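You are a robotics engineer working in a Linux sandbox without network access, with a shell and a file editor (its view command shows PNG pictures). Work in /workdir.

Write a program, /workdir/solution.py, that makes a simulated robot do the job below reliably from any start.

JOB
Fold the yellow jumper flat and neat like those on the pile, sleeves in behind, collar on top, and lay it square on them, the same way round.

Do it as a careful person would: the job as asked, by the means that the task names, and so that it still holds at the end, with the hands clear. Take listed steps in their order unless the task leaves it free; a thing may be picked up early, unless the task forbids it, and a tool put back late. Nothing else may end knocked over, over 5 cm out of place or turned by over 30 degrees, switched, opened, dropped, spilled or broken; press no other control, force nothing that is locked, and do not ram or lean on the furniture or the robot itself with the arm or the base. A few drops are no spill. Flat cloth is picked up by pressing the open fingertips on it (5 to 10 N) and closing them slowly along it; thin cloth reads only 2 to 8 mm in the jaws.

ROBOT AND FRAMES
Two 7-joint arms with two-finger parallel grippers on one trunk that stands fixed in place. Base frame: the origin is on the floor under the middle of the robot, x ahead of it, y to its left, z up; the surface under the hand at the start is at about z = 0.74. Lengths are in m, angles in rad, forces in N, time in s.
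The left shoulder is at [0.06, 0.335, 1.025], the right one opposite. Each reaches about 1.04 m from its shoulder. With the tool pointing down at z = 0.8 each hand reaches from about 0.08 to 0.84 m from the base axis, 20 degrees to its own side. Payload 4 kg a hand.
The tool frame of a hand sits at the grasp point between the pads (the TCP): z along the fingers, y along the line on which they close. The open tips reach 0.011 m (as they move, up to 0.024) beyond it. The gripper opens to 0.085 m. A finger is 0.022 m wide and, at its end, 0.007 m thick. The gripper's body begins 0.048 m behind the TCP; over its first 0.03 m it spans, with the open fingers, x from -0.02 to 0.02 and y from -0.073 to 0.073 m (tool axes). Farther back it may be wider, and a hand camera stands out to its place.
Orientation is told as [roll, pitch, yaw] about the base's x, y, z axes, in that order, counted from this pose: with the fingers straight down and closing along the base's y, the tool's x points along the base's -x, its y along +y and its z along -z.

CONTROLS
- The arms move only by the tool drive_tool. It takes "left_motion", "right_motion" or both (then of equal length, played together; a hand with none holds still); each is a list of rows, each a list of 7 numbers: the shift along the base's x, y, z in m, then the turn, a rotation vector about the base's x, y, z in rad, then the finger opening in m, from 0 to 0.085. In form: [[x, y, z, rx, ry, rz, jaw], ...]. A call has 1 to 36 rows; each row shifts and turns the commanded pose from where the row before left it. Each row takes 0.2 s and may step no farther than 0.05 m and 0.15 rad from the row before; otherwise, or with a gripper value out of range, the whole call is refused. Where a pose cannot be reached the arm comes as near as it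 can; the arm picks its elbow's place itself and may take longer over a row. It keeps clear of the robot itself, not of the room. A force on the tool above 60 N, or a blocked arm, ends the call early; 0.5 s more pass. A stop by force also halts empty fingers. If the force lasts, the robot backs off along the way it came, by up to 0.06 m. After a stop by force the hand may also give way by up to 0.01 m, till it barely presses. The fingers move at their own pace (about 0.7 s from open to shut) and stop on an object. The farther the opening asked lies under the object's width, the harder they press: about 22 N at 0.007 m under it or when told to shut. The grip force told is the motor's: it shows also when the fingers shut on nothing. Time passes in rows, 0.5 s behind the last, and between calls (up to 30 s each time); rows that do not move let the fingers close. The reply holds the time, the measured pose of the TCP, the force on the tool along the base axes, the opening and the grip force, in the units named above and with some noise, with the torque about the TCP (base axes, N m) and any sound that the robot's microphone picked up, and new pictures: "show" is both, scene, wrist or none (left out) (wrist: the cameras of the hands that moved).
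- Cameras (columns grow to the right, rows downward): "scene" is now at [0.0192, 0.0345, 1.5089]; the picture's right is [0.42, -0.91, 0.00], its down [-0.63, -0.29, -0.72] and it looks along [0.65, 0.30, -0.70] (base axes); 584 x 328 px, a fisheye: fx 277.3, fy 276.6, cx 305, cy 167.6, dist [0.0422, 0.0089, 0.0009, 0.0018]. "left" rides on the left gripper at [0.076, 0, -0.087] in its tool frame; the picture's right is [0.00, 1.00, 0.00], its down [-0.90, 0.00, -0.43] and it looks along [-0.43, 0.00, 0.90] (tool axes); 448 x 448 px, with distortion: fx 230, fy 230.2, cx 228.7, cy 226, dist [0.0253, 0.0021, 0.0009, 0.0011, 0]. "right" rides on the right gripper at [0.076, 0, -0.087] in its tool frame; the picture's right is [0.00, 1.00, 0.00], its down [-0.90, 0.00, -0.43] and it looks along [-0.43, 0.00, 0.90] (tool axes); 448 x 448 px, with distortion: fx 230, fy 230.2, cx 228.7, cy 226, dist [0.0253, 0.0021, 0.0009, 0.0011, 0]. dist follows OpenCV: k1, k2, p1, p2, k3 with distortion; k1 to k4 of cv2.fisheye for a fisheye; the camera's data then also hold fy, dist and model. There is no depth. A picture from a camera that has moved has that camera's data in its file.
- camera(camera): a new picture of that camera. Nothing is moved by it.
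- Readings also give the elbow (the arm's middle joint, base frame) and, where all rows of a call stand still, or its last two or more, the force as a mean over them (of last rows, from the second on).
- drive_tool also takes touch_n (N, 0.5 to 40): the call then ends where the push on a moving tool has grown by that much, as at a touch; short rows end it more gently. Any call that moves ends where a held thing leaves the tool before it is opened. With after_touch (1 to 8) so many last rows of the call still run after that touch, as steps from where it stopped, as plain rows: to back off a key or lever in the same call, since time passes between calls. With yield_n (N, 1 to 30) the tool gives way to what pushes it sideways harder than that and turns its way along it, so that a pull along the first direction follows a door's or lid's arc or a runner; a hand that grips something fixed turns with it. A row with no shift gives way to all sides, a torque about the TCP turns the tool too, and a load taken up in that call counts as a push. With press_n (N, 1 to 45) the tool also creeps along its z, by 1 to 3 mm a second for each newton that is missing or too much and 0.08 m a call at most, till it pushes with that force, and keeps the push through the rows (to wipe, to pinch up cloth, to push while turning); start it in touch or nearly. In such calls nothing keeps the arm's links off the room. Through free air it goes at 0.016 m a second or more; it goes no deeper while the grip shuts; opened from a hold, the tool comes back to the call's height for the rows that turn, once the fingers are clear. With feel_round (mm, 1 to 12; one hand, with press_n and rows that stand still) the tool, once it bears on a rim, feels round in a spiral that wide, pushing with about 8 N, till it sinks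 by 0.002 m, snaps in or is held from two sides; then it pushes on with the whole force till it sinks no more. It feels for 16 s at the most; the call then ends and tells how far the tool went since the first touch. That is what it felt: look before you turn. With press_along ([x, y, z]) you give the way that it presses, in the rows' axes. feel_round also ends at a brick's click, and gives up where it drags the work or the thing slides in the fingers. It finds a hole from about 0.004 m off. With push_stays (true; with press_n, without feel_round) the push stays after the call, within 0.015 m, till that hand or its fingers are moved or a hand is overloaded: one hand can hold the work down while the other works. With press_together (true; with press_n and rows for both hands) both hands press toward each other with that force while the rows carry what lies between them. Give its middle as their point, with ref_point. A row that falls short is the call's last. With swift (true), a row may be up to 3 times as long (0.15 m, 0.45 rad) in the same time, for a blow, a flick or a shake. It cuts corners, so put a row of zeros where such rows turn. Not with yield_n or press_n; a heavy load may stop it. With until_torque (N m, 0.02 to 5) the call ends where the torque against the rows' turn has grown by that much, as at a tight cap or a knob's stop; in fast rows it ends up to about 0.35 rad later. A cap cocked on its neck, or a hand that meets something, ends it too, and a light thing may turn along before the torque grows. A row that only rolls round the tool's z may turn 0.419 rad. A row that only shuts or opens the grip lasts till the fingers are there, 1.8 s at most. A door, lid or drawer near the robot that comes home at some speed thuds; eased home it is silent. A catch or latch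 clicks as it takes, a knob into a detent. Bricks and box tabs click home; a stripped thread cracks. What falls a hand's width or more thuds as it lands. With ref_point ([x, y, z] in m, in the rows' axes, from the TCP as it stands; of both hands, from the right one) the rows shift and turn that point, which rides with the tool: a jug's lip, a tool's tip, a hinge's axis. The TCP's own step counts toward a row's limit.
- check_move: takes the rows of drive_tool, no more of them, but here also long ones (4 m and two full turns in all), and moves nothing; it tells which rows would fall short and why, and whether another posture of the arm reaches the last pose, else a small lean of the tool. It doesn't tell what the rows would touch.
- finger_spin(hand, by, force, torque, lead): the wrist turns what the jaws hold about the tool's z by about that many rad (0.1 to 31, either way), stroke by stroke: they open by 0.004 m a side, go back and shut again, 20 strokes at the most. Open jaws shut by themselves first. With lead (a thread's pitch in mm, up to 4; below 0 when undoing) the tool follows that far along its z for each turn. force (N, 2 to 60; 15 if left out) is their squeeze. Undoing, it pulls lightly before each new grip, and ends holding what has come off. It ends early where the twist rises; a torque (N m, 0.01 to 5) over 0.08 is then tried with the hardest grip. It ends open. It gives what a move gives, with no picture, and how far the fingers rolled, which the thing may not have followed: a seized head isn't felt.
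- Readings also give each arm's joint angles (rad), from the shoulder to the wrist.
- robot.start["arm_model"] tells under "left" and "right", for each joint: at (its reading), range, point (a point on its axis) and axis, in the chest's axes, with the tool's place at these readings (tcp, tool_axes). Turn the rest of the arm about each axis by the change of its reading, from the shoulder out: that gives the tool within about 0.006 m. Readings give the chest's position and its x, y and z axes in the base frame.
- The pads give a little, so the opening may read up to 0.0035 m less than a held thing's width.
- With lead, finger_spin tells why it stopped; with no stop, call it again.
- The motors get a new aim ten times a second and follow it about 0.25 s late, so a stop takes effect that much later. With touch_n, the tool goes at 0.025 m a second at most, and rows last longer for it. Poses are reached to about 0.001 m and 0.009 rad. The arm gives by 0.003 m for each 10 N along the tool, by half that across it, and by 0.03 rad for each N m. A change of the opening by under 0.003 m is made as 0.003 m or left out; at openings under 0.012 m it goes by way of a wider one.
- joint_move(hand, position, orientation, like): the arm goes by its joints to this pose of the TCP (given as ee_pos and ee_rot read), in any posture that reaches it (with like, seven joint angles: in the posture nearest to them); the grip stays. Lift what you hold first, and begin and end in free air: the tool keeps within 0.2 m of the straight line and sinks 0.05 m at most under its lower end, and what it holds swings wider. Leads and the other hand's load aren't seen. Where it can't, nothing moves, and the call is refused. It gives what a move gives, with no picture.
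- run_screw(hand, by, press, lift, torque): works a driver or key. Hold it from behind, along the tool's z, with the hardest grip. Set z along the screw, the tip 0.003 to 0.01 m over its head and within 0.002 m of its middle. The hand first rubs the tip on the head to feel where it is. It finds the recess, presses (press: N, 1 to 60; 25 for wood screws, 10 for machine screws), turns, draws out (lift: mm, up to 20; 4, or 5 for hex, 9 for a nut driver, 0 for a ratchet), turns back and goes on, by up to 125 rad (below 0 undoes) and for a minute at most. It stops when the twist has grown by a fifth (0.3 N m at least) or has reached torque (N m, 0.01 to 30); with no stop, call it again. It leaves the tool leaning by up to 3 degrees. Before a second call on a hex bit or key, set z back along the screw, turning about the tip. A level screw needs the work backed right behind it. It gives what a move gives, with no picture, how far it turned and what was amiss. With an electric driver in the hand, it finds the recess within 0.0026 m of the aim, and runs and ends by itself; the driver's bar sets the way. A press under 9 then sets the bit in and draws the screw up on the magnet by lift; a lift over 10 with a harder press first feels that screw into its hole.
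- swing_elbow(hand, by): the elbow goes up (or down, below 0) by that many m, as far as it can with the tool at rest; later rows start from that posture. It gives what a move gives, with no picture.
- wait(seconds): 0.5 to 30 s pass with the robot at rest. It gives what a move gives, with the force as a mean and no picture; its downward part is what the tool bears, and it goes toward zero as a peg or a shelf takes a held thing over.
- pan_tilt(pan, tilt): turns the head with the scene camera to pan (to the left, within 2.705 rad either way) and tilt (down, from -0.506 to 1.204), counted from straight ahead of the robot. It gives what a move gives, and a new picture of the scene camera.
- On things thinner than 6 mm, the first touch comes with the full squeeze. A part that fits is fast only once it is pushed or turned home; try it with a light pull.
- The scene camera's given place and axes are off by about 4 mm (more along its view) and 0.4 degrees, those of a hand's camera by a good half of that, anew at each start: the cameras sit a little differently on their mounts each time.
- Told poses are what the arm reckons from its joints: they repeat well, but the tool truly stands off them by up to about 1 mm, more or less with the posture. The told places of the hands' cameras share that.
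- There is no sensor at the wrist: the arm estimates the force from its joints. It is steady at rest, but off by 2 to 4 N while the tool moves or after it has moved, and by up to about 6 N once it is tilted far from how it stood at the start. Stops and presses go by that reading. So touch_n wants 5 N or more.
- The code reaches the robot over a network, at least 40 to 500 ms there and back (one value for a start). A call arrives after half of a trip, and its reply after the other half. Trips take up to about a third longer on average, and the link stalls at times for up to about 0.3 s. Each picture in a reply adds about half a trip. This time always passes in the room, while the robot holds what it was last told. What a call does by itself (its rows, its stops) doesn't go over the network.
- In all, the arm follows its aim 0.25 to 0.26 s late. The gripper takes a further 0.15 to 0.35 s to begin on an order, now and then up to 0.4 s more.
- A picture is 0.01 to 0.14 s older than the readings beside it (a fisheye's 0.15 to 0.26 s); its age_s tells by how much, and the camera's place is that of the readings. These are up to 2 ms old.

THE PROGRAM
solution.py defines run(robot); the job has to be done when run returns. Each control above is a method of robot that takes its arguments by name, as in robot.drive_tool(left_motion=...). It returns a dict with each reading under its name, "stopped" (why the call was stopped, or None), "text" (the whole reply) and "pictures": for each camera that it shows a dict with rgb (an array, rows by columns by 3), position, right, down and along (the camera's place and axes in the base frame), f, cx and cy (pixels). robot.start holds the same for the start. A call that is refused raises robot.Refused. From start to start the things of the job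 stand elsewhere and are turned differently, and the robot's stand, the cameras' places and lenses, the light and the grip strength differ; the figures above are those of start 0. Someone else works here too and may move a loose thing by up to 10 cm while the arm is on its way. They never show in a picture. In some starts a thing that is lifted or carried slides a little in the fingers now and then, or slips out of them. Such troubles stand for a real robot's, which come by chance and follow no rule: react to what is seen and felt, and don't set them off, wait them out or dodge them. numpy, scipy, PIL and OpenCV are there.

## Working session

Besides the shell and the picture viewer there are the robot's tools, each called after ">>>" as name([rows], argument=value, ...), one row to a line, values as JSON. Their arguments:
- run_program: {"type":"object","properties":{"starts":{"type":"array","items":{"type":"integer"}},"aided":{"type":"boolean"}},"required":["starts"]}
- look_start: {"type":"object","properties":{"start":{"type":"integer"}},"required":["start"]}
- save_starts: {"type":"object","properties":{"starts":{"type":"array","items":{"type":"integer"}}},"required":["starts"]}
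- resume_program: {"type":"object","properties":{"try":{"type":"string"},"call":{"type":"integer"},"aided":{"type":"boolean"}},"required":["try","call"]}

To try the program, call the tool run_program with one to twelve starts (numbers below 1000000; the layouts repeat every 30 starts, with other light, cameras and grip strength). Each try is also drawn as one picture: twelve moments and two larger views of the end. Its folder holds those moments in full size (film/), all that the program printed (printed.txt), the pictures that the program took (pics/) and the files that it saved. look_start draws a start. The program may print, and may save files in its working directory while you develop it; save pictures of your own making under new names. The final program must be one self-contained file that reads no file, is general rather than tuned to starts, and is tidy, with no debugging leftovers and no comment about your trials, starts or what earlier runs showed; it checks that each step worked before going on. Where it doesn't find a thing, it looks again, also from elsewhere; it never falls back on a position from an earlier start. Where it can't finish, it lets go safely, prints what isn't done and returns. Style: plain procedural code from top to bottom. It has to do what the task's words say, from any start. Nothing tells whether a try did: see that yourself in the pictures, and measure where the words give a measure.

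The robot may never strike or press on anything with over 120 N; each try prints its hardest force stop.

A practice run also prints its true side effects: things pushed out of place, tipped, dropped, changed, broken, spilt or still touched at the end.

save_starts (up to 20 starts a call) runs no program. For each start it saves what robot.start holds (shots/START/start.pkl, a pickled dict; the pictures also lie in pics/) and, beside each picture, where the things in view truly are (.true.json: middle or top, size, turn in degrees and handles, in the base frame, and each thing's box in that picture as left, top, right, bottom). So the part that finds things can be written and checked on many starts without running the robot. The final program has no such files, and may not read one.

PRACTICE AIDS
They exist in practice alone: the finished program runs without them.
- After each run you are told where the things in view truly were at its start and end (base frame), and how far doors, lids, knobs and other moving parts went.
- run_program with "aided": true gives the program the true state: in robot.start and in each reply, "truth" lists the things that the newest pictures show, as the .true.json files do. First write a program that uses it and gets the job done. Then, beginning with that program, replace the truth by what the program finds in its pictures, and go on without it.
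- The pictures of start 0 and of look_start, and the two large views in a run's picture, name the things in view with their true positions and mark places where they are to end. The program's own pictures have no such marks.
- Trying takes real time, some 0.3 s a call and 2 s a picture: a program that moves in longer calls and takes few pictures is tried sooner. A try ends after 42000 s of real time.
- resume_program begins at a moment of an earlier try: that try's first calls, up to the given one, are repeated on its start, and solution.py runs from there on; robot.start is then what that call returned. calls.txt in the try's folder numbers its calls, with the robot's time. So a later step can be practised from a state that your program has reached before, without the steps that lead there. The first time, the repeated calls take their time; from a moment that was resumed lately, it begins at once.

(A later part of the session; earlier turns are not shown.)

>>> run_program(starts=[60,63,69,75,80,86,74,65,62,84,67,70], aided=true)

```text
start 60: the program ran to its end; ended at 335 s after 121 calls; force stops 0; side effects: none; picture: runs/013_start60/film.png
truly, at the start (base frame, m): yellow jumper middle [0.524, 0.439, 0.764], its own corners (two of the hem, then the upper outer ends) [[0.544, 0.534, 0.745], [0.606, 0.346, 0.743], [0.545, 0.394, 0.749], [0.469, 0.437, 0.743]], the middle of its top edge [0.591, 0.458, 0.741], 20% lying open; folded yellow jumper middle [0.539, 0.083, 0.778], turned -74.0 degrees; folded yellow jumper middle [0.54, 0.104, 0.753], turned -76.0 degrees
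truly, at the end (base frame, m): yellow jumper middle [0.692, 0.465, 0.752], its own corners (two of the hem, then the upper outer ends) [[0.738, 0.402, 0.768], [0.734, 0.26, 0.742], [0.664, 0.393, 0.752], [0.548, 0.586, 0.748]], the middle of its top edge [0.577, 0.509, 0.753], 40% lying open; scarf middle [0.558, -0.4, 0.803], its own corners [[0.786, -0.507, 0.803], [0.792, -0.319, 0.803], [0.334, -0.299, 0.803], [0.328, -0.487, 0.803]], 100% lying open
the jumper has lost its shape
Not done: the jumper does not lie folded on the pile.
real 2813

start 63: the program ran to its end; ended at 359 s after 137 calls; force stops 0; side effects: none; picture: runs/013_start63/film.png
truly, at the start (base frame, m): yellow jumper middle [0.499, 0.392, 0.764], its own corners (two of the hem, then the upper outer ends) [[0.509, 0.489, 0.745], [0.59, 0.309, 0.743], [0.525, 0.35, 0.748], [0.444, 0.385, 0.743]], the middle of its top edge [0.563, 0.418, 0.741], 20% lying open; folded yellow jumper middle [0.515, 0.145, 0.778], turned -77.0 degrees; folded yellow jumper middle [0.516, 0.166, 0.753], turned -80.0 degrees
truly, at the end (base frame, m): yellow jumper middle [0.66, 0.534, 0.755], its own corners (two of the hem, then the upper outer ends) [[0.742, 0.603, 0.763], [0.669, 0.627, 0.778], [0.594, 0.375, 0.742], [0.615, 0.612, 0.758]], the middle of its top edge [0.582, 0.469, 0.757], 31% lying open; scarf middle [0.508, -0.4, 0.803], its own corners [[0.736, -0.507, 0.803], [0.742, -0.319, 0.803], [0.284, -0.299, 0.803], [0.278, -0.487, 0.803]], 100% lying open
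the jumper has lost its shape
Not done: the jumper does not lie folded on the pile.
real 3090

start 69: the program ran to its end; ended at 542 s after 202 calls; force stops 0; side effects: none; picture: runs/013_start69/film.png
truly, at the start (base frame, m): yellow jumper middle [0.449, 0.488, 0.764], its own corners (two of the hem, then the upper outer ends) [[0.476, 0.582, 0.745], [0.524, 0.39, 0.743], [0.467, 0.442, 0.748], [0.394, 0.491, 0.743]], the middle of its top edge [0.517, 0.502, 0.741], 20% lying open; folded yellow jumper middle [0.374, 0.22, 0.778], turned -93.0 degrees; folded yellow jumper middle [0.382, 0.227, 0.753], turned -96.0 degrees; scarf middle [0.458, -0.35, 0.803], its own corners [[0.686, -0.457, 0.803], [0.692, -0.269, 0.803], [0.234, -0.249, 0.803], [0.228, -0.437, 0.803]], 100% lying open
truly, at the end (base frame, m): yellow jumper middle [0.625, 0.594, 0.751], its own corners (two of the hem, then the upper outer ends) [[0.545, 0.841, 0.742], [0.665, 0.252, 0.747], [0.62, 0.457, 0.756], [0.598, 0.74, 0.754]], the middle of its top edge [0.593, 0.591, 0.755], 42% lying open; scarf middle [0.458, -0.35, 0.803], its own corners [[0.686, -0.457, 0.803], [0.692, -0.269, 0.803], [0.234, -0.249, 0.803], [0.228, -0.437, 0.803]], 100% lying open
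the jumper does not lie flat
Not done: the jumper does not lie folded on the pile.
real 5260

start 75: the program ran to its end; ended at 813 s after 292 calls; force stops 0; side effects: none; picture: runs/013_start75/film.png
truly, at the start (base frame, m): yellow jumper middle [0.577, 0.363, 0.764], its own corners (two of the hem, then the upper outer ends) [[0.608, 0.455, 0.745], [0.648, 0.262, 0.743], [0.594, 0.316, 0.748], [0.523, 0.368, 0.743]], the middle of its top edge [0.646, 0.374, 0.741], 20% lying open; folded yellow jumper middle [0.571, 0.061, 0.778], turned -72.0 degrees; folded yellow jumper middle [0.572, 0.082, 0.753], turned -75.0 degrees
truly, at the end (base frame, m): yellow jumper middle [0.71, 0.473, 0.758], its own corners (two of the hem, then the upper outer ends) [[0.78, 0.523, 0.765], [0.672, 0.496, 0.785], [0.626, 0.377, 0.766], [0.65, 0.519, 0.752]], the middle of its top edge [0.645, 0.364, 0.754], 25% lying open; scarf middle [0.558, -0.5, 0.803], its own corners [[0.786, -0.607, 0.803], [0.792, -0.419, 0.803], [0.334, -0.399, 0.803], [0.328, -0.587, 0.803]], 100% lying open
the jumper is not where it was seen
the jumper has lost its shape
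Not done: the jumper does not lie folded on the pile.
real 6809

start 80: the program ran to its end; ended at 541 s after 197 calls; force stops 0; side effects: none; picture: runs/013_start80/film.png
truly, at the start (base frame, m): yellow jumper middle [0.52, 0.46, 0.764], its own corners (two of the hem, then the upper outer ends) [[0.521, 0.557, 0.745], [0.619, 0.386, 0.743], [0.55, 0.42, 0.748], [0.467, 0.447, 0.743]], the middle of its top edge [0.582, 0.492, 0.741], 20% lying open; folded yellow jumper middle [0.487, 0.026, 0.778], turned -55.0 degrees; folded yellow jumper middle [0.489, 0.042, 0.753], turned -58.0 degrees
truly, at the end (base frame, m): yellow jumper middle [0.596, 0.418, 0.752], its own corners (two of the hem, then the upper outer ends) [[0.644, 0.756, 0.758], [0.655, 0.165, 0.747], [0.6, 0.254, 0.746], [0.58, 0.554, 0.757]], the middle of its top edge [0.598, 0.395, 0.752], 46% lying open; scarf middle [0.458, -0.4, 0.803], its own corners [[0.686, -0.507, 0.803], [0.692, -0.319, 0.803], [0.234, -0.299, 0.803], [0.228, -0.487, 0.803]], 100% lying open
the jumper does not lie flat
Not done: the jumper does not lie folded on the pile.
real 4917

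start 86: the program ran to its end; ended at 324 s after 127 calls; force stops 0; side effects: none; picture: runs/013_start86/film.png
truly, at the start (base frame, m): yellow jumper middle [0.593, 0.351, 0.764], its own corners (two of the hem, then the upper outer ends) [[0.587, 0.449, 0.745], [0.697, 0.284, 0.743], [0.626, 0.314, 0.749], [0.541, 0.335, 0.743]], the middle of its top edge [0.653, 0.388, 0.741], 20% lying open; folded yellow jumper middle [0.575, -0.008, 0.778], turned -107.0 degrees; folded yellow jumper middle [0.58, -0.003, 0.753], turned -110.0 degrees
truly, at the end (base frame, m): yellow jumper middle [0.62, 0.451, 0.748], its own corners (two of the hem, then the upper outer ends) [[0.644, 0.759, 0.752], [0.677, 0.14, 0.751], [0.495, 0.298, 0.741], [0.582, 0.511, 0.778]], the middle of its top edge [0.525, 0.391, 0.768], 54% lying open; scarf middle [0.558, -0.5, 0.803], its own corners [[0.786, -0.607, 0.803], [0.792, -0.419, 0.803], [0.334, -0.399, 0.803], [0.328, -0.587, 0.803]], 100% lying open
a cuff does not show
a cuff does not show
a cuff does not show
a fold did not work
Not done: the jumper does not lie folded on the pile.
a hand did not get where it was sent
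real 2474

start 74: the program ran to its end; ended at 343 s after 124 calls; force stops 0; side effects: none; picture: runs/013_start74/film.png
truly, at the start (base frame, m): yellow jumper middle [0.644, 0.158, 0.764], its own corners (two of the hem, then the upper outer ends) [[0.644, 0.06, 0.745], [0.544, 0.231, 0.743], [0.613, 0.197, 0.749], [0.697, 0.171, 0.743]], the middle of its top edge [0.582, 0.125, 0.741], 20% lying open; folded yellow jumper middle [0.74, 0.49, 0.778], turned 95.0 degrees; folded yellow jumper middle [0.737, 0.479, 0.753], turned 93.0 degrees
truly, at the end (base frame, m): yellow jumper middle [0.41, 0.155, 0.752], its own corners (two of the hem, then the upper outer ends) [[0.374, 0.215, 0.778], [0.401, 0.389, 0.743], [0.447, 0.237, 0.749], [0.538, 0.01, 0.75]], the middle of its top edge [0.515, 0.096, 0.753], 40% lying open; sealed box of size dots middle [0.27, 0.67, 0.77], turned 95.0 degrees; scarf middle [0.643, 0.95, 0.803], its own corners [[0.414, 1.057, 0.803], [0.408, 0.869, 0.803], [0.866, 0.849, 0.803], [0.872, 1.037, 0.803]], 100% lying open
the jumper has lost its shape
Not done: the jumper does not lie folded on the pile.
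real 2826

start 65: the program ran to its end; ended at 850 s after 317 calls; force stops 0; side effects: none; picture: runs/013_start65/film.png
truly, at the start (base frame, m): yellow jumper middle [0.666, 0.269, 0.764], its own corners (two of the hem, then the upper outer ends) [[0.654, 0.172, 0.745], [0.577, 0.354, 0.743], [0.641, 0.311, 0.749], [0.721, 0.275, 0.743]], the middle of its top edge [0.601, 0.244, 0.741], 20% lying open; folded yellow jumper middle [0.604, 0.484, 0.778], turned 70.0 degrees; folded yellow jumper middle [0.6, 0.48, 0.753], turned 67.0 degrees
truly, at the end (base frame, m): yellow jumper middle [0.447, 0.071, 0.751], its own corners (two of the hem, then the upper outer ends) [[0.36, -0.249, 0.748], [0.399, 0.41, 0.748], [0.47, 0.216, 0.754], [0.46, -0.074, 0.757]], the middle of its top edge [0.457, 0.083, 0.755], 48% lying open; sealed box of size dots middle [0.27, 0.77, 0.77], turned 95.0 degrees; folded yellow jumper middle [0.604, 0.485, 0.778], turned 70.0 degrees; folded yellow jumper middle [0.6, 0.48, 0.753], turned 67.0 degrees
the jumper has lost its shape
the jumper does not lie flat
Not done: the jumper does not lie folded on the pile.
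real 6447

start 62: the program ran to its end; ended at 48 s after 15 calls; force stops 0; side effects: none; picture: runs/013_start62/film.png
truly, at the start (base frame, m): yellow jumper middle [0.645, -0.057, 0.764], its own corners (two of the hem, then the upper outer ends) [[0.645, 0.041, 0.745], [0.745, -0.13, 0.743], [0.676, -0.096, 0.749], [0.592, -0.07, 0.743]], the middle of its top edge [0.707, -0.024, 0.741], 20% lying open; folded yellow jumper middle [0.63, -0.343, 0.778], turned -99.0 degrees; folded yellow jumper middle [0.637, -0.337, 0.753], turned -102.0 degrees
truly, at the end (base frame, m): yellow jumper middle [0.645, -0.057, 0.764], its own corners (two of the hem, then the upper outer ends) [[0.645, 0.041, 0.745], [0.745, -0.13, 0.743], [0.676, -0.096, 0.749], [0.592, -0.07, 0.743]], the middle of its top edge [0.707, -0.024, 0.741], 20% lying open
Not done: the table or the pile was not found

start 84: the program ran to its end; ended at 535 s after 198 calls; force stops 0; side effects: none; picture: runs/013_start84/film.png
truly, at the start (base frame, m): yellow jumper middle [0.641, -0.032, 0.764], its own corners (two of the hem, then the upper outer ends) [[0.653, 0.065, 0.745], [0.73, -0.117, 0.743], [0.666, -0.074, 0.749], [0.586, -0.038, 0.743]], the middle of its top edge [0.706, -0.007, 0.741], 20% lying open; folded yellow jumper middle [0.662, -0.326, 0.778], turned -57.0 degrees; folded yellow jumper middle [0.662, -0.309, 0.753], turned -60.0 degrees
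truly, at the end (base frame, m): yellow jumper middle [0.678, 0.191, 0.751], its own corners (two of the hem, then the upper outer ends) [[0.7, 0.521, 0.753], [0.794, -0.122, 0.752], [0.66, 0.043, 0.754], [0.621, 0.334, 0.751]], the middle of its top edge [0.638, 0.181, 0.745], 44% lying open
the jumper does not lie flat
Not done: the jumper does not lie folded on the pile.
real 4806

start 67: the program ran to its end; ended at 351 s after 137 calls; force stops 0; side effects: none; picture: runs/013_start67/film.png
truly, at the start (base frame, m): yellow jumper middle [0.631, -0.039, 0.764], its own corners (two of the hem, then the upper outer ends) [[0.663, 0.053, 0.745], [0.701, -0.141, 0.743], [0.647, -0.086, 0.748], [0.577, -0.034, 0.743]], the middle of its top edge [0.7, -0.028, 0.741], 20% lying open; folded yellow jumper middle [0.595, -0.391, 0.778], turned -77.0 degrees; folded yellow jumper middle [0.596, -0.37, 0.753], turned -80.0 degrees
truly, at the end (base frame, m): yellow jumper middle [0.742, 0.14, 0.753], its own corners (two of the hem, then the upper outer ends) [[0.769, 0.06, 0.766], [0.737, -0.068, 0.742], [0.712, 0.081, 0.751], [0.617, 0.286, 0.758]], the middle of its top edge [0.627, 0.197, 0.756], 38% lying open; folded yellow jumper middle [0.595, -0.391, 0.778], turned -77.0 degrees; folded yellow jumper middle [0.596, -0.37, 0.753], turned -80.0 degrees
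the jumper has lost its shape
Not done: the jumper does not lie folded on the pile.
real 2853

start 70: the program ran to its end; ended at 584 s after 196 calls; force stops 0; side effects: none; picture: runs/013_start70/film.png
truly, at the start (base frame, m): yellow jumper middle [0.598, 0.134, 0.764], its own corners (two of the hem, then the upper outer ends) [[0.647, 0.219, 0.745], [0.649, 0.021, 0.743], [0.605, 0.085, 0.748], [0.546, 0.149, 0.743]], the middle of its top edge [0.668, 0.132, 0.741], 20% lying open; folded yellow jumper middle [0.593, -0.241, 0.778], turned -63.0 degrees; folded yellow jumper middle [0.593, -0.223, 0.753], turned -66.0 degrees
truly, at the end (base frame, m): yellow jumper middle [0.719, 0.245, 0.75], its own corners (two of the hem, then the upper outer ends) [[0.759, 0.58, 0.746], [0.744, -0.019, 0.743], [0.721, 0.094, 0.751], [0.69, 0.383, 0.758]], the middle of its top edge [0.708, 0.222, 0.746], 44% lying open; scarf middle [0.608, -0.7, 0.803], its own corners [[0.836, -0.807, 0.803], [0.842, -0.619, 0.803], [0.384, -0.599, 0.803], [0.378, -0.787, 0.803]], 100% lying open
the jumper does not lie flat
Not done: the jumper does not lie folded on the pile.
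a hand did not get where it was sent
real 5266
```

```bash
cd /workdir; for s in 60 63 69 80 86 84 70 62; do echo "== $s"; grep -E "^(hem|body|SETBACK|GRIP|cuffs|pile|trail|side|sleeve|better)" runs/013_start$s/log.txt | cut -c1-170 | head -24; done; ls runs/013_start60
```

```text
== 60
pile (array([0.537, 0.083]), array([0.959, 0.283]))
hem [0.433 0.48  2.117] score 0.5231
GRIP r 6.0 lean 0.81 yaw off -0.24
trail 0.72 0.012
GRIP l 4.4 lean 0.63 yaw off 0.33
cuffs (array([0.424, 0.444]), array([0.991, 0.131]))
hem [0.405 0.42  3.312] score 0.8876
body (array([0.609, 0.455]), array([-0.986, -0.169])) 0.207 white 0.0
GRIP l 3.6 lean 0.10 yaw off 0.00
hem [0.761 0.403 5.536] score 0.7255
body (array([0.516, 0.631]), array([ 0.734, -0.679])) 0.336 white 0.0
better (array([0.649, 0.507]), array([ 0.734, -0.679])) (array([0.649, 0.507]), array([ 0.734, -0.679])) 0.0 0.0
GRIP l 2.1 lean 0.03 yaw off 0.00
body [0.519 0.633] [ 0.725 -0.689] moved [ 0.002  0.001 -0.002] 0.7915
side 1 [114. 119. 125. 126. 123.]
GRIP l 4.4 lean 0.51 yaw off 0.00
body [0.519 0.633] [ 0.726 -0.687] moved [0. 0. 0.] 0.7939
side 1 [95. 89. 85. 80. 78.]
GRIP l 2.1 lean 0.03 yaw off 0.00
body [0.515 0.634] [ 0.726 -0.687] moved [-0.001 -0.004 -0.   ] 0.7353
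side -1 [193. 206. 217. 224. 228.]
GRIP l 3.9 lean 0.03 yaw off 0.00
body [0.515 0.634] [ 0.734 -0.679] moved [0.002 0.    0.002] 0.8066
side -1 [105. 109. 107. 104. 128.]
== 63
pile (array([0.517, 0.147]), array([0.975, 0.22 ]))
hem [0.41  0.428 2.21 ] score 0.5281
GRIP r 4.8 lean 0.72 yaw off -0.21
trail 0.72 0.0525
GRIP l 3.8 lean 0.12 yaw off 0.00
cuffs (array([0.388, 0.48 ]), array([0.966, 0.259]))
hem [0.378 0.472 3.408] score 0.8512
body (array([0.58 , 0.528]), array([-0.965, -0.264])) 0.208 white 0.0
GRIP l 1.9 lean 0.10 yaw off 0.00
hem [0.697 0.647 1.24 ] score 0.6984
body (array([0.585, 0.32 ]), array([0.324, 0.946])) 0.35 white 0.0
better (array([0.644, 0.493]), array([0.324, 0.946])) (array([0.644, 0.493]), array([0.324, 0.946])) 0.0 0.0
GRIP l 2.6 lean 0.03 yaw off 0.00
body [0.585 0.317] [0.309 0.951] moved [ 0.002 -0.003  0.002] 0.7408
side 1 [168. 180. 188. 195. 201.]
GRIP l 3.8 lean 0.03 yaw off 0.00
body [0.585 0.317] [0.309 0.951] moved [0. 0. 0.] 0.7443
side 1 [106. 105. 102.  99.  96.]
GRIP l 1.9 lean 0.03 yaw off -0.00
body [0.589 0.314] [0.337 0.942] moved [-0.011 -0.002 -0.004] 0.5807
GRIP l 3.2 lean 0.03 yaw off -0.00
body [0.589 0.314] [0.337 0.942] moved [0. 0. 0.] 0.7434
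side -1 [113. 122. 130. 138. 144.]
GRIP l 1.9 lean 0.60 yaw off 0.00
== 69
pile (array([0.373, 0.221]), array([ 0.999, -0.05 ]))
hem [0.362 0.536 2.041] score 0.5283
GRIP r 5.9 lean 0.81 yaw off 0.00
trail 0.72 -0.026
GRIP l 5.2 lean 0.00 yaw off 0.00
cuffs (array([0.328, 0.528]), array([0.991, 0.131]))
hem [0.304 0.493 3.338] score 0.9152
body (array([0.509, 0.534]), array([-0.981, -0.195])) 0.209 white 0.0
GRIP l 2.2 lean 0.10 yaw off 0.00
hem [0.643 0.484 5.516] score 0.717
body (array([0.407, 0.711]), array([ 0.72 , -0.694])) 0.328 white 0.0001
GRIP l 4.8 lean 0.12 yaw off 0.00
trail 0.72 0.0102
GRIP r 4.4 lean 0.00 yaw off 0.00
cuffs (array([0.328, 0.528]), array([0.991, 0.131]))
hem [0.268 0.509 3.316] score 0.9
body (array([0.473, 0.546]), array([-0.985, -0.174])) 0.21 white 0.0
GRIP l 1.9 lean 0.16 yaw off 0.00
hem [0.609 0.495 5.552] score 0.7191
body (array([0.373, 0.706]), array([ 0.744, -0.668])) 0.317 white 0.0
GRIP r 4.8 lean 0.66 yaw off 0.60
trail 0.72 -0.076
GRIP l 4.4 lean 0.00 yaw off 0.00
cuffs (array([0.328, 0.528]), array([0.991, 0.131]))
== 80
pile (array([0.486, 0.026]), array([0.821, 0.571]))
hem [0.429 0.481 2.304] score 0.5212
GRIP r 5.3 lean 0.93 yaw off -0.54
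trail 0.72 0.0085
GRIP l 5.3 lean 0.00 yaw off -0.00
cuffs (array([0.34, 0.36]), array([0.966, 0.259]))
hem [0.309 0.331 3.466] score 0.9025
body (array([0.507, 0.398]), array([-0.948, -0.319])) 0.21 white 0.0
GRIP l 1.5 lean 0.32 yaw off 0.00
hem [0.588 0.5   1.23 ] score 0.7183
body (array([0.48 , 0.197]), array([0.335, 0.942])) 0.323 white 0.0
GRIP l 4.4 lean 0.00 yaw off 0.00
trail 0.72 -0.032
GRIP r 4.4 lean 0.00 yaw off 0.00
cuffs (array([0.352, 0.444]), array([1., 0.]))
hem [0.285 0.444 3.142] score 0.9361
body (array([0.496, 0.444]), array([-1.,  0.])) 0.212 white 0.0
GRIP l 2.7 lean 0.29 yaw off 0.00
hem [0.613 0.371 5.354] score 0.712
body (array([0.427, 0.62 ]), array([ 0.598, -0.801])) 0.312 white 0.0
GRIP r 4.1 lean 0.39 yaw off 0.21
trail 0.72 -0.0438
GRIP l 4.8 lean 0.00 yaw off 0.00
cuffs (array([0.34, 0.36]), array([0.966, 0.259]))
== 86
pile (array([ 0.574, -0.004]), array([ 0.952, -0.307]))
hem [0.494 0.369 2.381] score 0.5275
GRIP r 3.6 lean 0.81 yaw off -0.66
trail 0.72 0.0428
GRIP l 4.0 lean 0.00 yaw off 0.00
cuffs (array([0.4  , 0.456]), array([1., 0.]))
hem [0.363 0.435 3.203] score 0.7555
body (array([0.583, 0.448]), array([-0.998, -0.062])) 0.22 white 0.0
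GRIP l 2.5 lean 0.10 yaw off 0.00
hem [0.735 0.542 0.941] score 0.7317
body (array([0.529, 0.259]), array([0.589, 0.808])) 0.352 white 0.0001
better (array([0.637, 0.406]), array([0.589, 0.808])) (array([0.637, 0.406]), array([0.589, 0.808])) 0.0 0.0
body [0.507 0.282] [0.525 0.851] moved [-0.004  0.005  0.012] 0.5386
body [0.509 0.28 ] [0.516 0.856] moved [-0.005  0.004  0.013] 0.5861
GRIP l 2.1 lean 0.03 yaw off 0.00
body [0.509 0.28 ] [0.516 0.856] moved [0. 0. 0.] 0.7224
side 1 [159. 167. 173. 179. 182. 182.]
GRIP l 2.9 lean 0.03 yaw off 0.00
body [0.509 0.28 ] [0.516 0.856] moved [0. 0. 0.] 0.7505
side 1 [96. 95. 94. 91. 87. 83.]
GRIP l 3.2 lean 0.03 yaw off 0.00
body [0.507 0.279] [0.52  0.854] moved [ 0.    -0.002 -0.001] 0.8377
side -1 [112. 121. 129. 136. 134. 117.]
GRIP l 4.0 lean 0.12 yaw off 0.00
== 84
pile (array([ 0.66 , -0.323]), array([0.844, 0.537]))
hem [0.55  0.005 2.196] score 0.5243
GRIP r 5.2 lean 0.00 yaw off 0.00
trail 0.72 -0.0321
GRIP l 4.4 lean 0.00 yaw off 0.00
cuffs (array([0.46 , 0.156]), array([0.991, 0.131]))
hem [0.446 0.121 3.349] score 0.9023
body (array([0.651, 0.164]), array([-0.978, -0.206])) 0.209 white 0.0001
GRIP l 4.4 lean 0.10 yaw off 0.00
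hem [0.811 0.114 5.593] score 0.7161
body (array([0.558, 0.323]), array([ 0.771, -0.636])) 0.33 white 0.0003
GRIP l 4.8 lean 0.00 yaw off 0.00
trail 0.72 -0.064
GRIP r 4.1 lean 0.00 yaw off 0.00
cuffs (array([0.448, 0.192]), array([1., 0.]))
hem [0.393 0.187 3.233] score 0.8971
body (array([0.594, 0.205]), array([-0.996, -0.091])) 0.203 white 0.0004
GRIP l 2.2 lean 0.10 yaw off 0.00
hem [0.745 0.135 5.532] score 0.8375
body (array([0.62 , 0.252]), array([ 0.731, -0.682])) 0.175 white 0.001
GRIP r 4.8 lean 0.00 yaw off 0.00
trail 0.72 0.0195
GRIP l 4.8 lean 0.00 yaw off 0.00
cuffs (array([0.46 , 0.156]), array([0.991, 0.131]))
== 70
pile (array([ 0.592, -0.239]), array([0.892, 0.451]))
hem [0.525 0.202 1.8  ] score 0.5272
GRIP r 6.7 lean 0.00 yaw off 0.00
trail 0.72 0.0027
GRIP l 5.2 lean 0.00 yaw off 0.00
cuffs (array([0.46 , 0.264]), array([1., 0.]))
hem [0.443 0.241 3.264] score 0.6795
body (array([0.647, 0.266]), array([-0.993, -0.122])) 0.209 white 0.0
GRIP l 3.7 lean 0.10 yaw off 0.00
hem [0.811 0.203 5.55 ] score 0.7299
body (array([0.566, 0.423]), array([ 0.743, -0.669])) 0.33 white 0.0
GRIP l 4.4 lean 0.06 yaw off 0.00
trail 0.72 -0.04
GRIP r 4.4 lean 0.00 yaw off 0.00
cuffs (array([0.46 , 0.264]), array([1., 0.]))
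hem [0.424 0.259 3.107] score 0.8274
body (array([0.603, 0.253]), array([-0.999,  0.035])) 0.18 white 0.0
GRIP l 3.7 lean 0.10 yaw off 0.00
hem [0.738 0.163 5.511] score 0.6813
body (array([0.634, 0.264]), array([ 0.717, -0.698])) 0.148 white 0.0006
GRIP l 4.1 lean 0.03 yaw off 0.00
trail 0.72 -0.01
GRIP r 4.8 lean 0.00 yaw off 0.00
cuffs (array([0.46 , 0.264]), array([1., 0.]))
== 62
001_survey_scene.json
001_survey_scene.png
002_measure_pile_left.json
002_measure_pile_left.png
003_look_scene.json
003_look_scene.png
004_cloth.npz
004_look_left.json
004_look_left.png
005_hover_right.json
005_hover_right.png
006_close_on_right.json
006_close_on_right.png
007_take_lowest_end_scene.json
007_take_lowest_end_scene.png
008_hover_left.json
008_hover_left.png
009_close_on_left.json
009_close_on_left.png
010_lay_by_cuffs_scene.json
010_lay_by_cuffs_scene.png
011_look_scene.json
011_look_scene.png
012_cloth.npz
012_look_left.json
012_look_left.png
013_hover_left.json
013_hover_left.png
014_close_on_left.json
014_close_on_left.png
015_turn_over_scene.json
015_turn_over_scene.png
016_look_scene.json
016_look_scene.png
017_cloth.npz
017_look_left.json
017_look_left.png
018_hover_left.json
018_hover_left.png
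019_close_on_left.json
019_close_on_left.png
020_look_scene.json
020_look_scene.png
021_cloth.npz
021_look_left.json
021_look_left.png
022_hover_left.json
022_hover_left.png
023_close_on_left.json
023_close_on_left.png
024_look_scene.json
024_look_scene.png
025_cloth.npz
025_look_left.json
025_look_left.png
026_hover_left.json
026_hover_left.png
027_close_on_left.json
027_close_on_left.png
028_look_scene.json
028_look_scene.png
029_cloth.npz
029_look_left.json
029_look_left.png
030_hover_left.json
030_hover_left.png
031_close_on_left.json
031_close_on_left.png
032_look_scene.json
032_look_scene.png
033_cloth.npz
033_look_left.json
033_look_left.png
034_hover_left.json
034_hover_left.png
035_close_on_left.json
035_close_on_left.png
036_look_scene.json
036_look_scene.png
037_cloth.npz
037_look_left.json
037_look_left.png
038_hover_left.json
038_hover_left.png
039_close_on_left.json
039_close_on_left.png
040_look_scene.json
040_look_scene.png
041_cloth.npz
041_look_left.json
041_look_left.png
042_side_views_left.json
042_side_views_left.png
043_side_views_right.json
043_side_views_right.png
calls.txt
film
film.png
log.txt
pics
printed.txt
solution.py
```

View /workdir/runs/013_start60/film.png

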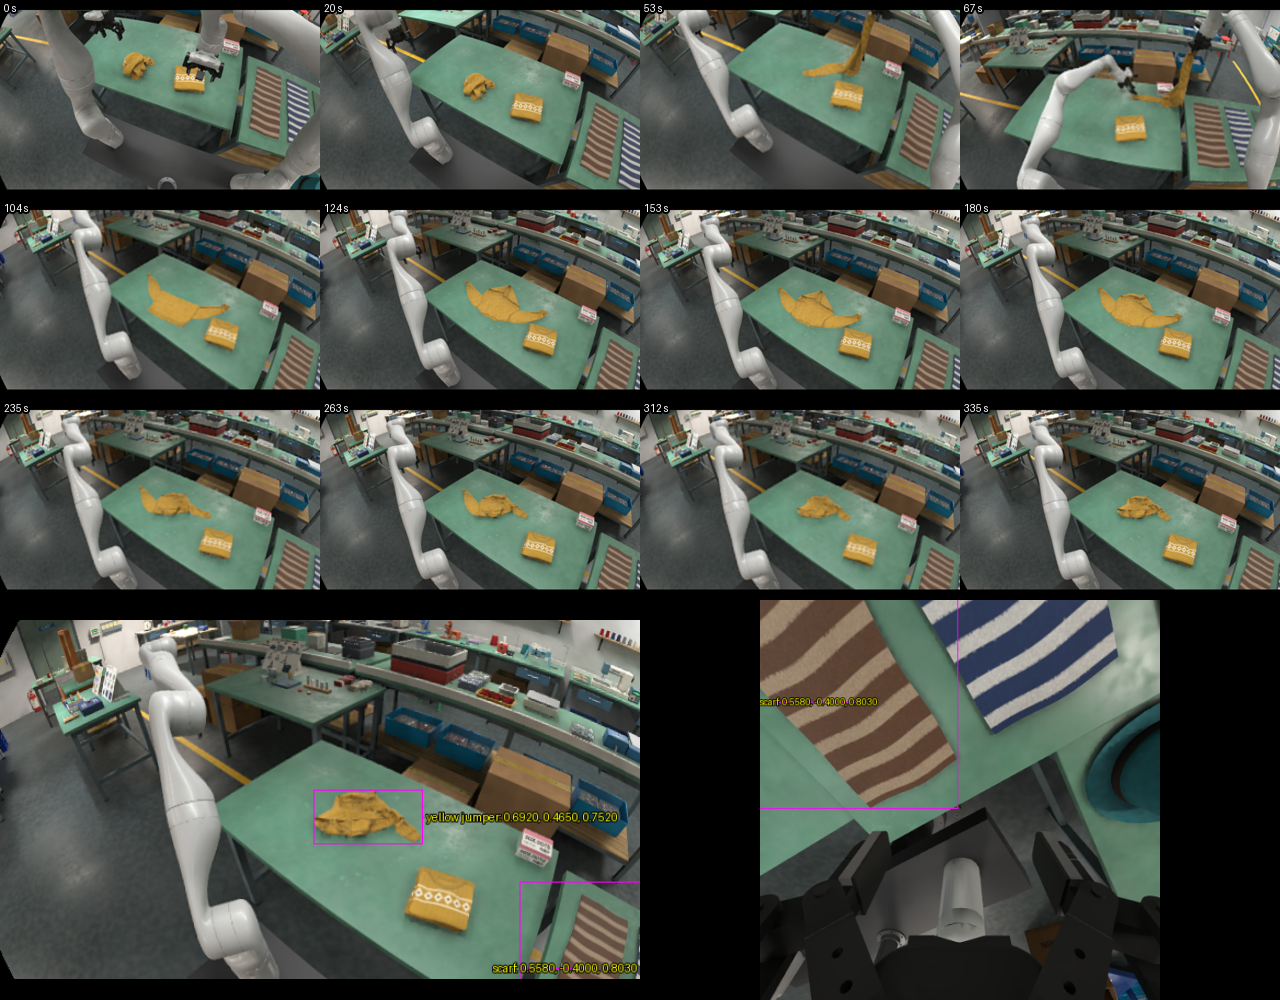

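```bash
cd /workdir; ls runs/013_start62; cat runs/013_start62/log.txt | cut -c1-200; cat dev/m.py; python3 dev/m.py /tmp/a.png 4 0.8 runs/013_start60/012_look_left.png runs/013_start60/017_look_left.png runs/013_start69/012_look_left.png runs/013_start69/017_look_left.png runs/013_start86/012_look_left.png runs/013_start86/017_look_left.png runs/013_start62/*measure_pile*.png; diff dev/src_012/3_steps.py dev/src/3_steps.py | head -330
```

```text
001_survey_scene.json
001_survey_scene.png
002_measure_pile_right.json
002_measure_pile_right.png
003_survey_scene.json
003_survey_scene.png
004_measure_pile_right.json
004_measure_pile_right.png
005_survey_scene.json
005_survey_scene.png
006_measure_pile_right.json
006_measure_pile_right.png
calls.txt
film
film.png
log.txt
pics
printed.txt
solution.py
set_posture t=7.1 real=6  | l [0.42 0.5  1.08] err 0.000 F[1, 0, -1] gap 85.3/0 j[-0.7, 0.2, -0.3, 1.5, 0.1, 1.4, 0.4]
set_posture t=14.1 real=12  | r [ 0.42 -0.5   1.08] err 0.000 F[1, 0, 1] gap 85.3/0 j[-0.7, 0.2, -0.4, 1.5, 0.1, 1.4, 0.4]
park t=16.2 real=15  | l [0.33  0.502 1.06 ] err 0.001 F[0, -1, 0] gap 85.3/0 j[-0.8, 0.0, -0.2, 1.8, 0.0, 1.3, 0.0] | r [ 0.329 -0.598  1.061] err 0.001 F[-1, -1, 1] gap 85.3/0 j[-0.9, 0.2, -0.1, 1.6
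  pic 001_survey_scene
measure_pile t=22.2 real=26  | r [ 0.576 -0.09   1.02 ] err 0.001 F[-2, -1, 0] gap 85.3/0 j[0.1, 0.6, -0.6, 1.3, 0.4, 1.2, -0.2]
  pic 002_measure_pile_right
park t=26.4 real=29  | l [0.33  0.501 1.06 ] err 0.000 F[2, -2, 0] gap 85.3/0 j[-0.8, 0.0, -0.2, 1.8, 0.0, 1.3, 0.0] | r [ 0.33  -0.598  1.061] err 0.000 F[0, -1, 1] gap 85.3/0 j[-0.9, 0.2, -0.1, 1.6,
  pic 003_survey_scene
measure_pile t=33.2 real=38  | r [ 0.572 -0.09   1.02 ] err 0.002 F[-1, -1, 1] gap 85.3/0 j[0.1, 0.6, -0.6, 1.3, 0.4, 1.2, -0.2]
  pic 004_measure_pile_right
park t=37.4 real=42  | l [0.33  0.502 1.06 ] err 0.000 F[-1, -2, 0] gap 85.3/0 j[-0.8, 0.0, -0.2, 1.8, 0.0, 1.3, 0.0] | r [ 0.331 -0.596  1.061] err 0.002 F[-1, 0, 1] gap 85.3/0 j[-0.9, 0.2, -0.1, 1.6
  pic 005_survey_scene
measure_pile t=44.1 real=51  | r [ 0.571 -0.093  1.02 ] err 0.001 F[0, -1, 1] gap 85.3/0 j[0.1, 0.6, -0.6, 1.3, 0.4, 1.2, -0.3]
  pic 006_measure_pile_right
park t=47.6 real=54  | l [0.331 0.501 1.06 ] err 0.001 F[2, 0, -2] gap 85.3/0 j[-0.8, 0.0, -0.2, 1.8, 0.0, 1.3, 0.0] | r [ 0.33  -0.6    1.061] err 0.002 F[-1, 0, 1] gap 85.3/0 j[-0.9, 0.2, -0.2, 1.6,
#!/usr/bin/env python3
# montage: m.py out cols scale files...
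import sys,cv2,numpy as np,os
out,cols,sc=sys.argv[1],int(sys.argv[2]),float(sys.argv[3])
ims=[]
for f in sys.argv[4:]:
    im=cv2.imread(f); im=cv2.resize(im,None,fx=sc,fy=sc,interpolation=cv2.INTER_CUBIC if sc>1 else cv2.INTER_AREA)
    p=f.split('/'); cv2.putText(im,(p[1] if len(p)>2 else '')+' '+p[-1][:-4],(3,14),0,0.45,(0,0,255),1); ims.append(im)
H=max(i.shape[0] for i in ims);W=max(i.shape[1] for i in ims)
ims=[cv2.copyMakeBorder(i,0,H-i.shape[0],0,W-i.shape[1],0) for i in ims]
ims+=[ims[0]*0]*(-len(ims)%cols)
cv2.imwrite(out,np.vstack([np.hstack(ims[i:i+cols]) for i in range(0,len(ims),cols)]))
40c40
<     return SimpleNamespace(point=point, line=line, turn=turn, opening=opening, yaw=yaw, floor=floor, tilt=UPRIGHT,
---
>     return SimpleNamespace(point=point, line=line, turn=turn, opening=opening, yaw=yaw, floor=floor,
98a99,101
>         span = grip.point + grip.sweep + np.outer([-1, 0, 1], grip.turn.apply([0, 0.03 + grip.opening / 2, 0])[:2])
>         if np.abs(local(job.pile, span)).max(0).min() < FOLDED_HALF:
>             raise Setback("the pile is in the way")
125,126c128,129
< def page_turn(hand, grip, start, goal, floor, roll=0.5):
<     """The waypoints that take a pinched edge from start over to goal, like a page.
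---
> def turn_over(cloth, point, goal, opening, dip, floor, roll=0.5):
>     """Pinch an edge at a point and turn it over to a goal, floor over the table, like a page.
130,131c133,138
<     travel, yaw = goal - start, yaw_of(grip.turn)
<     way = []
---
>     ahead = unit(goal - point)
>     grips = {hand: plan_grip(hand, point, -ahead, opening, dip=dip) for hand in HANDS}
>     hand = min(HANDS, key=lambda h: effort(h, grips[h]) + 0.3 * strain(h, goal))
>     grip, travel, way = grips[hand], goal - point, []
>     pinch({hand: grip}, cloth)
>     yaw = yaw_of(grip.turn)
134,145c141,146
<         height = 0.005 + floor * share + 0.4 * np.linalg.norm(travel) * np.sin(angle)
<         way.append(tips_at(hand, start + share * travel, height, yaw + 2 * share * wrap(grip.yaw - yaw),
<                            grip.tilt - roll * share * unit(travel)))
<     return way
< 
< 
< def turn_over(cloth, grips, travels, floor=0.0, roll=0.5):
<     """Pinch edges, turn them over by their travels, and let them go."""
<     pinch(grips, cloth)
<     carry({hand: page_turn(hand, grip, grip.point, grip.point + travels[hand], floor, roll)
<            for hand, grip in grips.items()})
<     let_go(list(grips), 0.022, {hand: unit(travel) for hand, travel in travels.items()})
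---
>         height = 0.005 + floor * share + DEV.V.get("arc", 0.4) * np.linalg.norm(travel) * np.sin(angle)
>         way.append(tips_at(hand, grip.point + share * travel, height, yaw + min(2 * share, 1) * wrap(grip.yaw - yaw),
>                            -roll * share * ahead))
>     if np.linalg.norm(travel) > 0.2: carry({hand: way[:3]}, show="scene"); way = way[3:]  #DEV
>     carry({hand: way})
>     let_go([hand], 0.023, {hand: ahead})
225c226
<         cloth = find_cloth([scene_picture(trail[0])])
---
>         cloth, job.middle = find_cloth([scene_picture(trail[0])]), spot(trail, 0, 0.2)
237,241c238,240
<     place, cuffs = place_for_folding(side)
<     log("cuffs", place, cuffs)  #DEV
<     free = all(room_for((place[0][None], place[1]), [(s * CUFF[0], v)])[0] > 0.02 for s in (1, -1) for v in (0.2, 0.28))
<     path = [(0.22, 0.05, 0.42), (0.32, -0.08, 0.42), (0.32, -0.08, 0.335), (0.32, 0.14, 0.14),
<             (0.32, 0.25, 0.06) if free else (0.32, 0.215, 0.1)]
---
>     place = place_for_folding(side)
>     log("cuffs", place)  #DEV
>     path = [(0.24, 0.0, 0.58), (0.32, -0.08, 0.42), (0.32, -0.08, 0.335), (0.32, 0.14, 0.14), (0.32, 0.25, 0.06)]
244c243,244
<         sign, here, cuff = side * SIGN[hand], job.position[hand], spot(place, *cuffs[hand])
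---
>         sign, here = side * SIGN[hand], job.position[hand]
>         cuff = spot(place, sign * CUFF[0], CUFF[1])
247c247
<         ways[hand] = [pose(hand, here[:2], max(here[2] - TABLE, 0.2), yaw_of(job.turn[hand]))]
---
>         ways[hand] = [pose(hand, here[:2], height, yaw_of(job.turn[hand])) for height in (max(here[2] - TABLE, 0.2), 0.6)]
251,254c251,253
<         heights = (0.02, 0.004) if free else (0.06, 0.004)
<         ways[hand] += [tips_at(hand, cuff, height, azimuth(hand, cuff) + twist) for height in heights]
<     carry({hand: way[:3] for hand, way in ways.items()}, show=DEV.scene)
<     carry({hand: way[3:] for hand, way in ways.items()})
---
>         ways[hand] += [tips_at(hand, cuff, height, azimuth(hand, cuff) + twist) for height in (0.02, 0.004)]
>     carry({hand: way[:4] for hand, way in ways.items()}, show=DEV.scene)
>     carry({hand: way[4:] for hand, way in ways.items()})
274,279c273
<     grips, travels = {}, {}
<     for hand, side in pair_at(hem, 0.1, 0).items():
<         point = spot(hem, side * 0.106, -0.026)
<         grips[hand], travels[hand] = plan_grip(hand, point, hem[1], 0.038), spot(hem, side * 0.111, -2 * length) - point
<         grips[hand].tilt = -0.04 * side * left_of(hem[1])
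<     turn_over(cloth, grips, travels, roll=0.3)
---
>     turn_over(cloth, spot(hem, 0, -0.026), spot(hem, 0, -2 * length), 0.038, DEV.V.get("hemdip", 0.1), 0.0, roll=0.3)
304c298
<             if laid:
---
>             if laid and cloth.white.sum() * CELL ** 2 > 0.004:
358,360c352,353
<     grips = {hand: plan_grip(hand, spot(jumper.body, side * u, v), outward, 0.036) for hand in HANDS}
<     hand = min(HANDS, key=lambda h: effort(h, grips[h]))
<     turn_over(jumper.cloth, {hand: grips[hand]}, {hand: -2 * max(u - fold_line(v), 0.005) * outward}, floor=0.001)
---
>     point = spot(jumper.body, side * u, v)
>     turn_over(jumper.cloth, point, point - 2 * max(u - fold_line(v), 0.005) * outward, 0.036, 0.03, 0.001)
397a391,409
> def middle_of(jumper):
>     return spot(jumper.body, 0, LENGTH / 2), jumper.body[1]
> 
> 
> def slide_body(jumper, goal):
>     slide(middle_of(jumper), goal)
>     jumper.body = (spot(goal, 0, -LENGTH / 2), goal[1])
> 
> 
> def make_room(jumper):
>     """Slide the flat jumper away from whatever lies too near for the fingers."""
>     middle, flanks = middle_of(jumper), body_footprint(-LENGTH / 2)
>     goal = better_place(middle, np.transpose(local(middle, jumper.cloth.points[::400])),
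>                         lambda frames: 20 * np.maximum(0.005 - room_for(frames, flanks), 0))
>     if DEV.V.get("room"): goal = (spot(middle, DEV.V["room"], 0), middle[1])  #DEV
>     if goal is not None:
>         work_on(jumper, slide_body, goal)
> 
> 
410,418d421
< def middle_of(jumper):
<     return spot(jumper.body, 0, LENGTH / 2), jumper.body[1]
< 
< 
< def slide_body(jumper, goal):
<     slide(middle_of(jumper), goal)
<     jumper.body = (spot(goal, 0, -LENGTH / 2), goal[1])
< 
< 
420c423
<     """Draw the body near by its shoulders and bring them over onto the hem."""
---
>     """Bring the collar over onto the hem."""
425,457c428,433
<     corners = [edge_along(cloth, spot(middle, 0, hem - 0.025), s * left_of(axis)) for s in (1, -1)]
<     off_middle = np.clip((corners[0] - corners[1]) / 2, -0.01, 0.01)
<     grips, travels, inward = {}, {}, {}
<     for hand, side in pair_at(jumper.body, 0.06, 0).items():
<         v = 0.027 - edge_along(cloth, spot(middle, side * 0.058, 0), -axis)
<         grips[hand] = plan_grip(hand, spot(middle, side * 0.058, v), -axis, 0.038, dip=DEV.V.get("dip", 0.13))
<         travels[hand] = spot(middle, off_middle + side * 0.062, hem - top - v + 0.01) - grips[hand].point
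<         inward[hand] = -side * left_of(axis)
<     # The hands keep apart by leaning outward; the more so if both cameras stand between them.
<     facing = {hand: toward(grips[hand].yaw) @ inward[hand] > 0 for hand in HANDS}
<     for hand in HANDS:
<         grips[hand].tilt = (0.36 if all(facing.values()) else 0.25) * inward[hand]
< 
<     def trouble(draw):
<         crease = spot(middle, np.array([-FOLDED_HALF, FOLDED_HALF]), -draw)
<         return 0.3 * draw + 100 * np.maximum(0.025 - lookup(job.room, crease), 0).sum() + sum(
<             shortfall(hand, at(grip.point + share * travels[hand] - draw * axis, TABLE + 0.04), grip.tilt - 0.5 * share * axis)
<             for hand, grip in grips.items() for share in (0, 1))
< 
<     draw = min(np.arange(0, 0.2, 0.02), key=trouble)
<     log("top", top, "hem", hem, np.array(corners), "draw", draw, facing)  #DEV
<     first = max(HANDS, key=lambda hand: facing[hand] + distance(hand, grips[hand].point))
<     pinch({first: grips[first]}, cloth)
<     carry({first: [tips_at(first, grips[first].point, 0.012, yaw_of(job.turn[first]), 2 * grips[first].tilt)]})
<     pinch({OTHER[first]: grips[OTHER[first]]}, cloth)
<     ways = {}
<     for hand, grip in grips.items():
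<         start = grip.point - draw * axis
<         ways[hand] = [tips_at(hand, point, 0.012, yaw_of(grip.turn), grip.tilt) for point in (grip.point, start)]
<         ways[hand] += page_turn(hand, grip, start, start + travels[hand], 0.006)
<     carry(ways, show=DEV.scene)
<     let_go(HANDS, 0.024, {hand: axis for hand in HANDS})
<     job.middle = spot(middle, 0, hem / 2 - draw)
---
>     left, right = (half_widths(jumper, side, np.linspace(0.25, 0.34, 5)).mean() for side in (1, -1))
>     depth = DEV.V.get("depth", 0.027)
>     v = depth - edge_along(cloth, middle[0], -axis)
>     log("top", top, "hem", hem, left, right, v)  #DEV
>     turn_over(cloth, spot(middle, 0, v), spot(middle, (left - right) / 2, hem - top - v + 0.01), depth + 0.011, 0.13, 0.006)
>     job.middle = spot(middle, 0, hem / 2)
460,465c436
< def fold_to_packet(jumper):
<     """Bring the narrow body to where both hands reach it, and fold it in half."""
<     goal = handier_place(middle_of(jumper), LENGTH / 2, [(-0.14, 0.74), (0.1, 0.86)])
<     if goal is not None and DEV.V.get("strip", 1):
<         work_on(jumper, slide_body, goal)
<     work_on(jumper, fold_in_half, last=True)
---
> # ---------------------------------------------------------------- onto the pile
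466a438,447
> def lifting_trouble(frames, half):
>     """How hard it is for both hands to take a packet, half as long, by the sides of its collar end."""
>     v, points, cost = half - 0.045, {}, 0.2 * (1 - frames[1] @ job.pile[1])
>     for hand, side in sides_at_pile().items():
>         points[hand] = spot(frames, side * 0.065, v)
>         places = np.column_stack([points[hand], np.full(len(points[hand]), TRAVEL)])
>         cost += 8 * shortfall(hand, places, -LIFT_DIP * side * left_of(frames[1]))
>         cost += 5 * np.maximum(0.32 - distance(hand, points[hand]), 0)
>         cost += 20 * np.maximum(-room_for(frames, [(side * (FOLDED_HALF + HAND_ROOM), v + d) for d in (-0.03, 0.02)]), 0)
>     return cost + 5 * np.maximum(0.09 - arm_gap(points["left"], points["right"]), 0)
468d448
< # ---------------------------------------------------------------- onto the pile
473c453
<     sides, grips = pair_at(frame, 0.06, half), {}
---
>     sides, grips = sides_at_pile(), {}
525,526c505,509
<         goal = handier_place(packet.frame, packet.length / 2, [(packet.length / 2 - 0.045, 0.68)])
<         if goal is not None and slides < 2:
---
>         if DEV.V.get("pat"): pat(packet, DEV.V.pop("pat")); continue  #DEV
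>         half = packet.length / 2
>         goal = better_place(packet.frame, [(u * FOLDED_HALF, v * half) for u in (-1, 0, 1) for v in (-1, 0, 1)],
>                             lambda frames: lifting_trouble(frames, half), 0.1 * np.arange(-9, 10))
>         if goal is not None and slides < 3:
532c515
<             grips = lift_packet(cloth, packet, 0.17 + 0.06 * misses)
---
>             grips = lift_packet(cloth, packet, LIFT_DIP + 0.06 * misses)
578c561
<     DEV.V = variant(robot); DEV.show, DEV.scene = "wrist", "scene"; log(DEV.V)  #DEV
---
>     DEV.show, DEV.scene = "wrist", "scene"  #DEV
583a567
>     DEV.V = variant(); log(DEV.V)  #DEV
590a575
>             make_room(jumper)
592c577
<             fold_to_packet(jumper)
---
>             work_on(jumper, fold_in_half, last=True)
```

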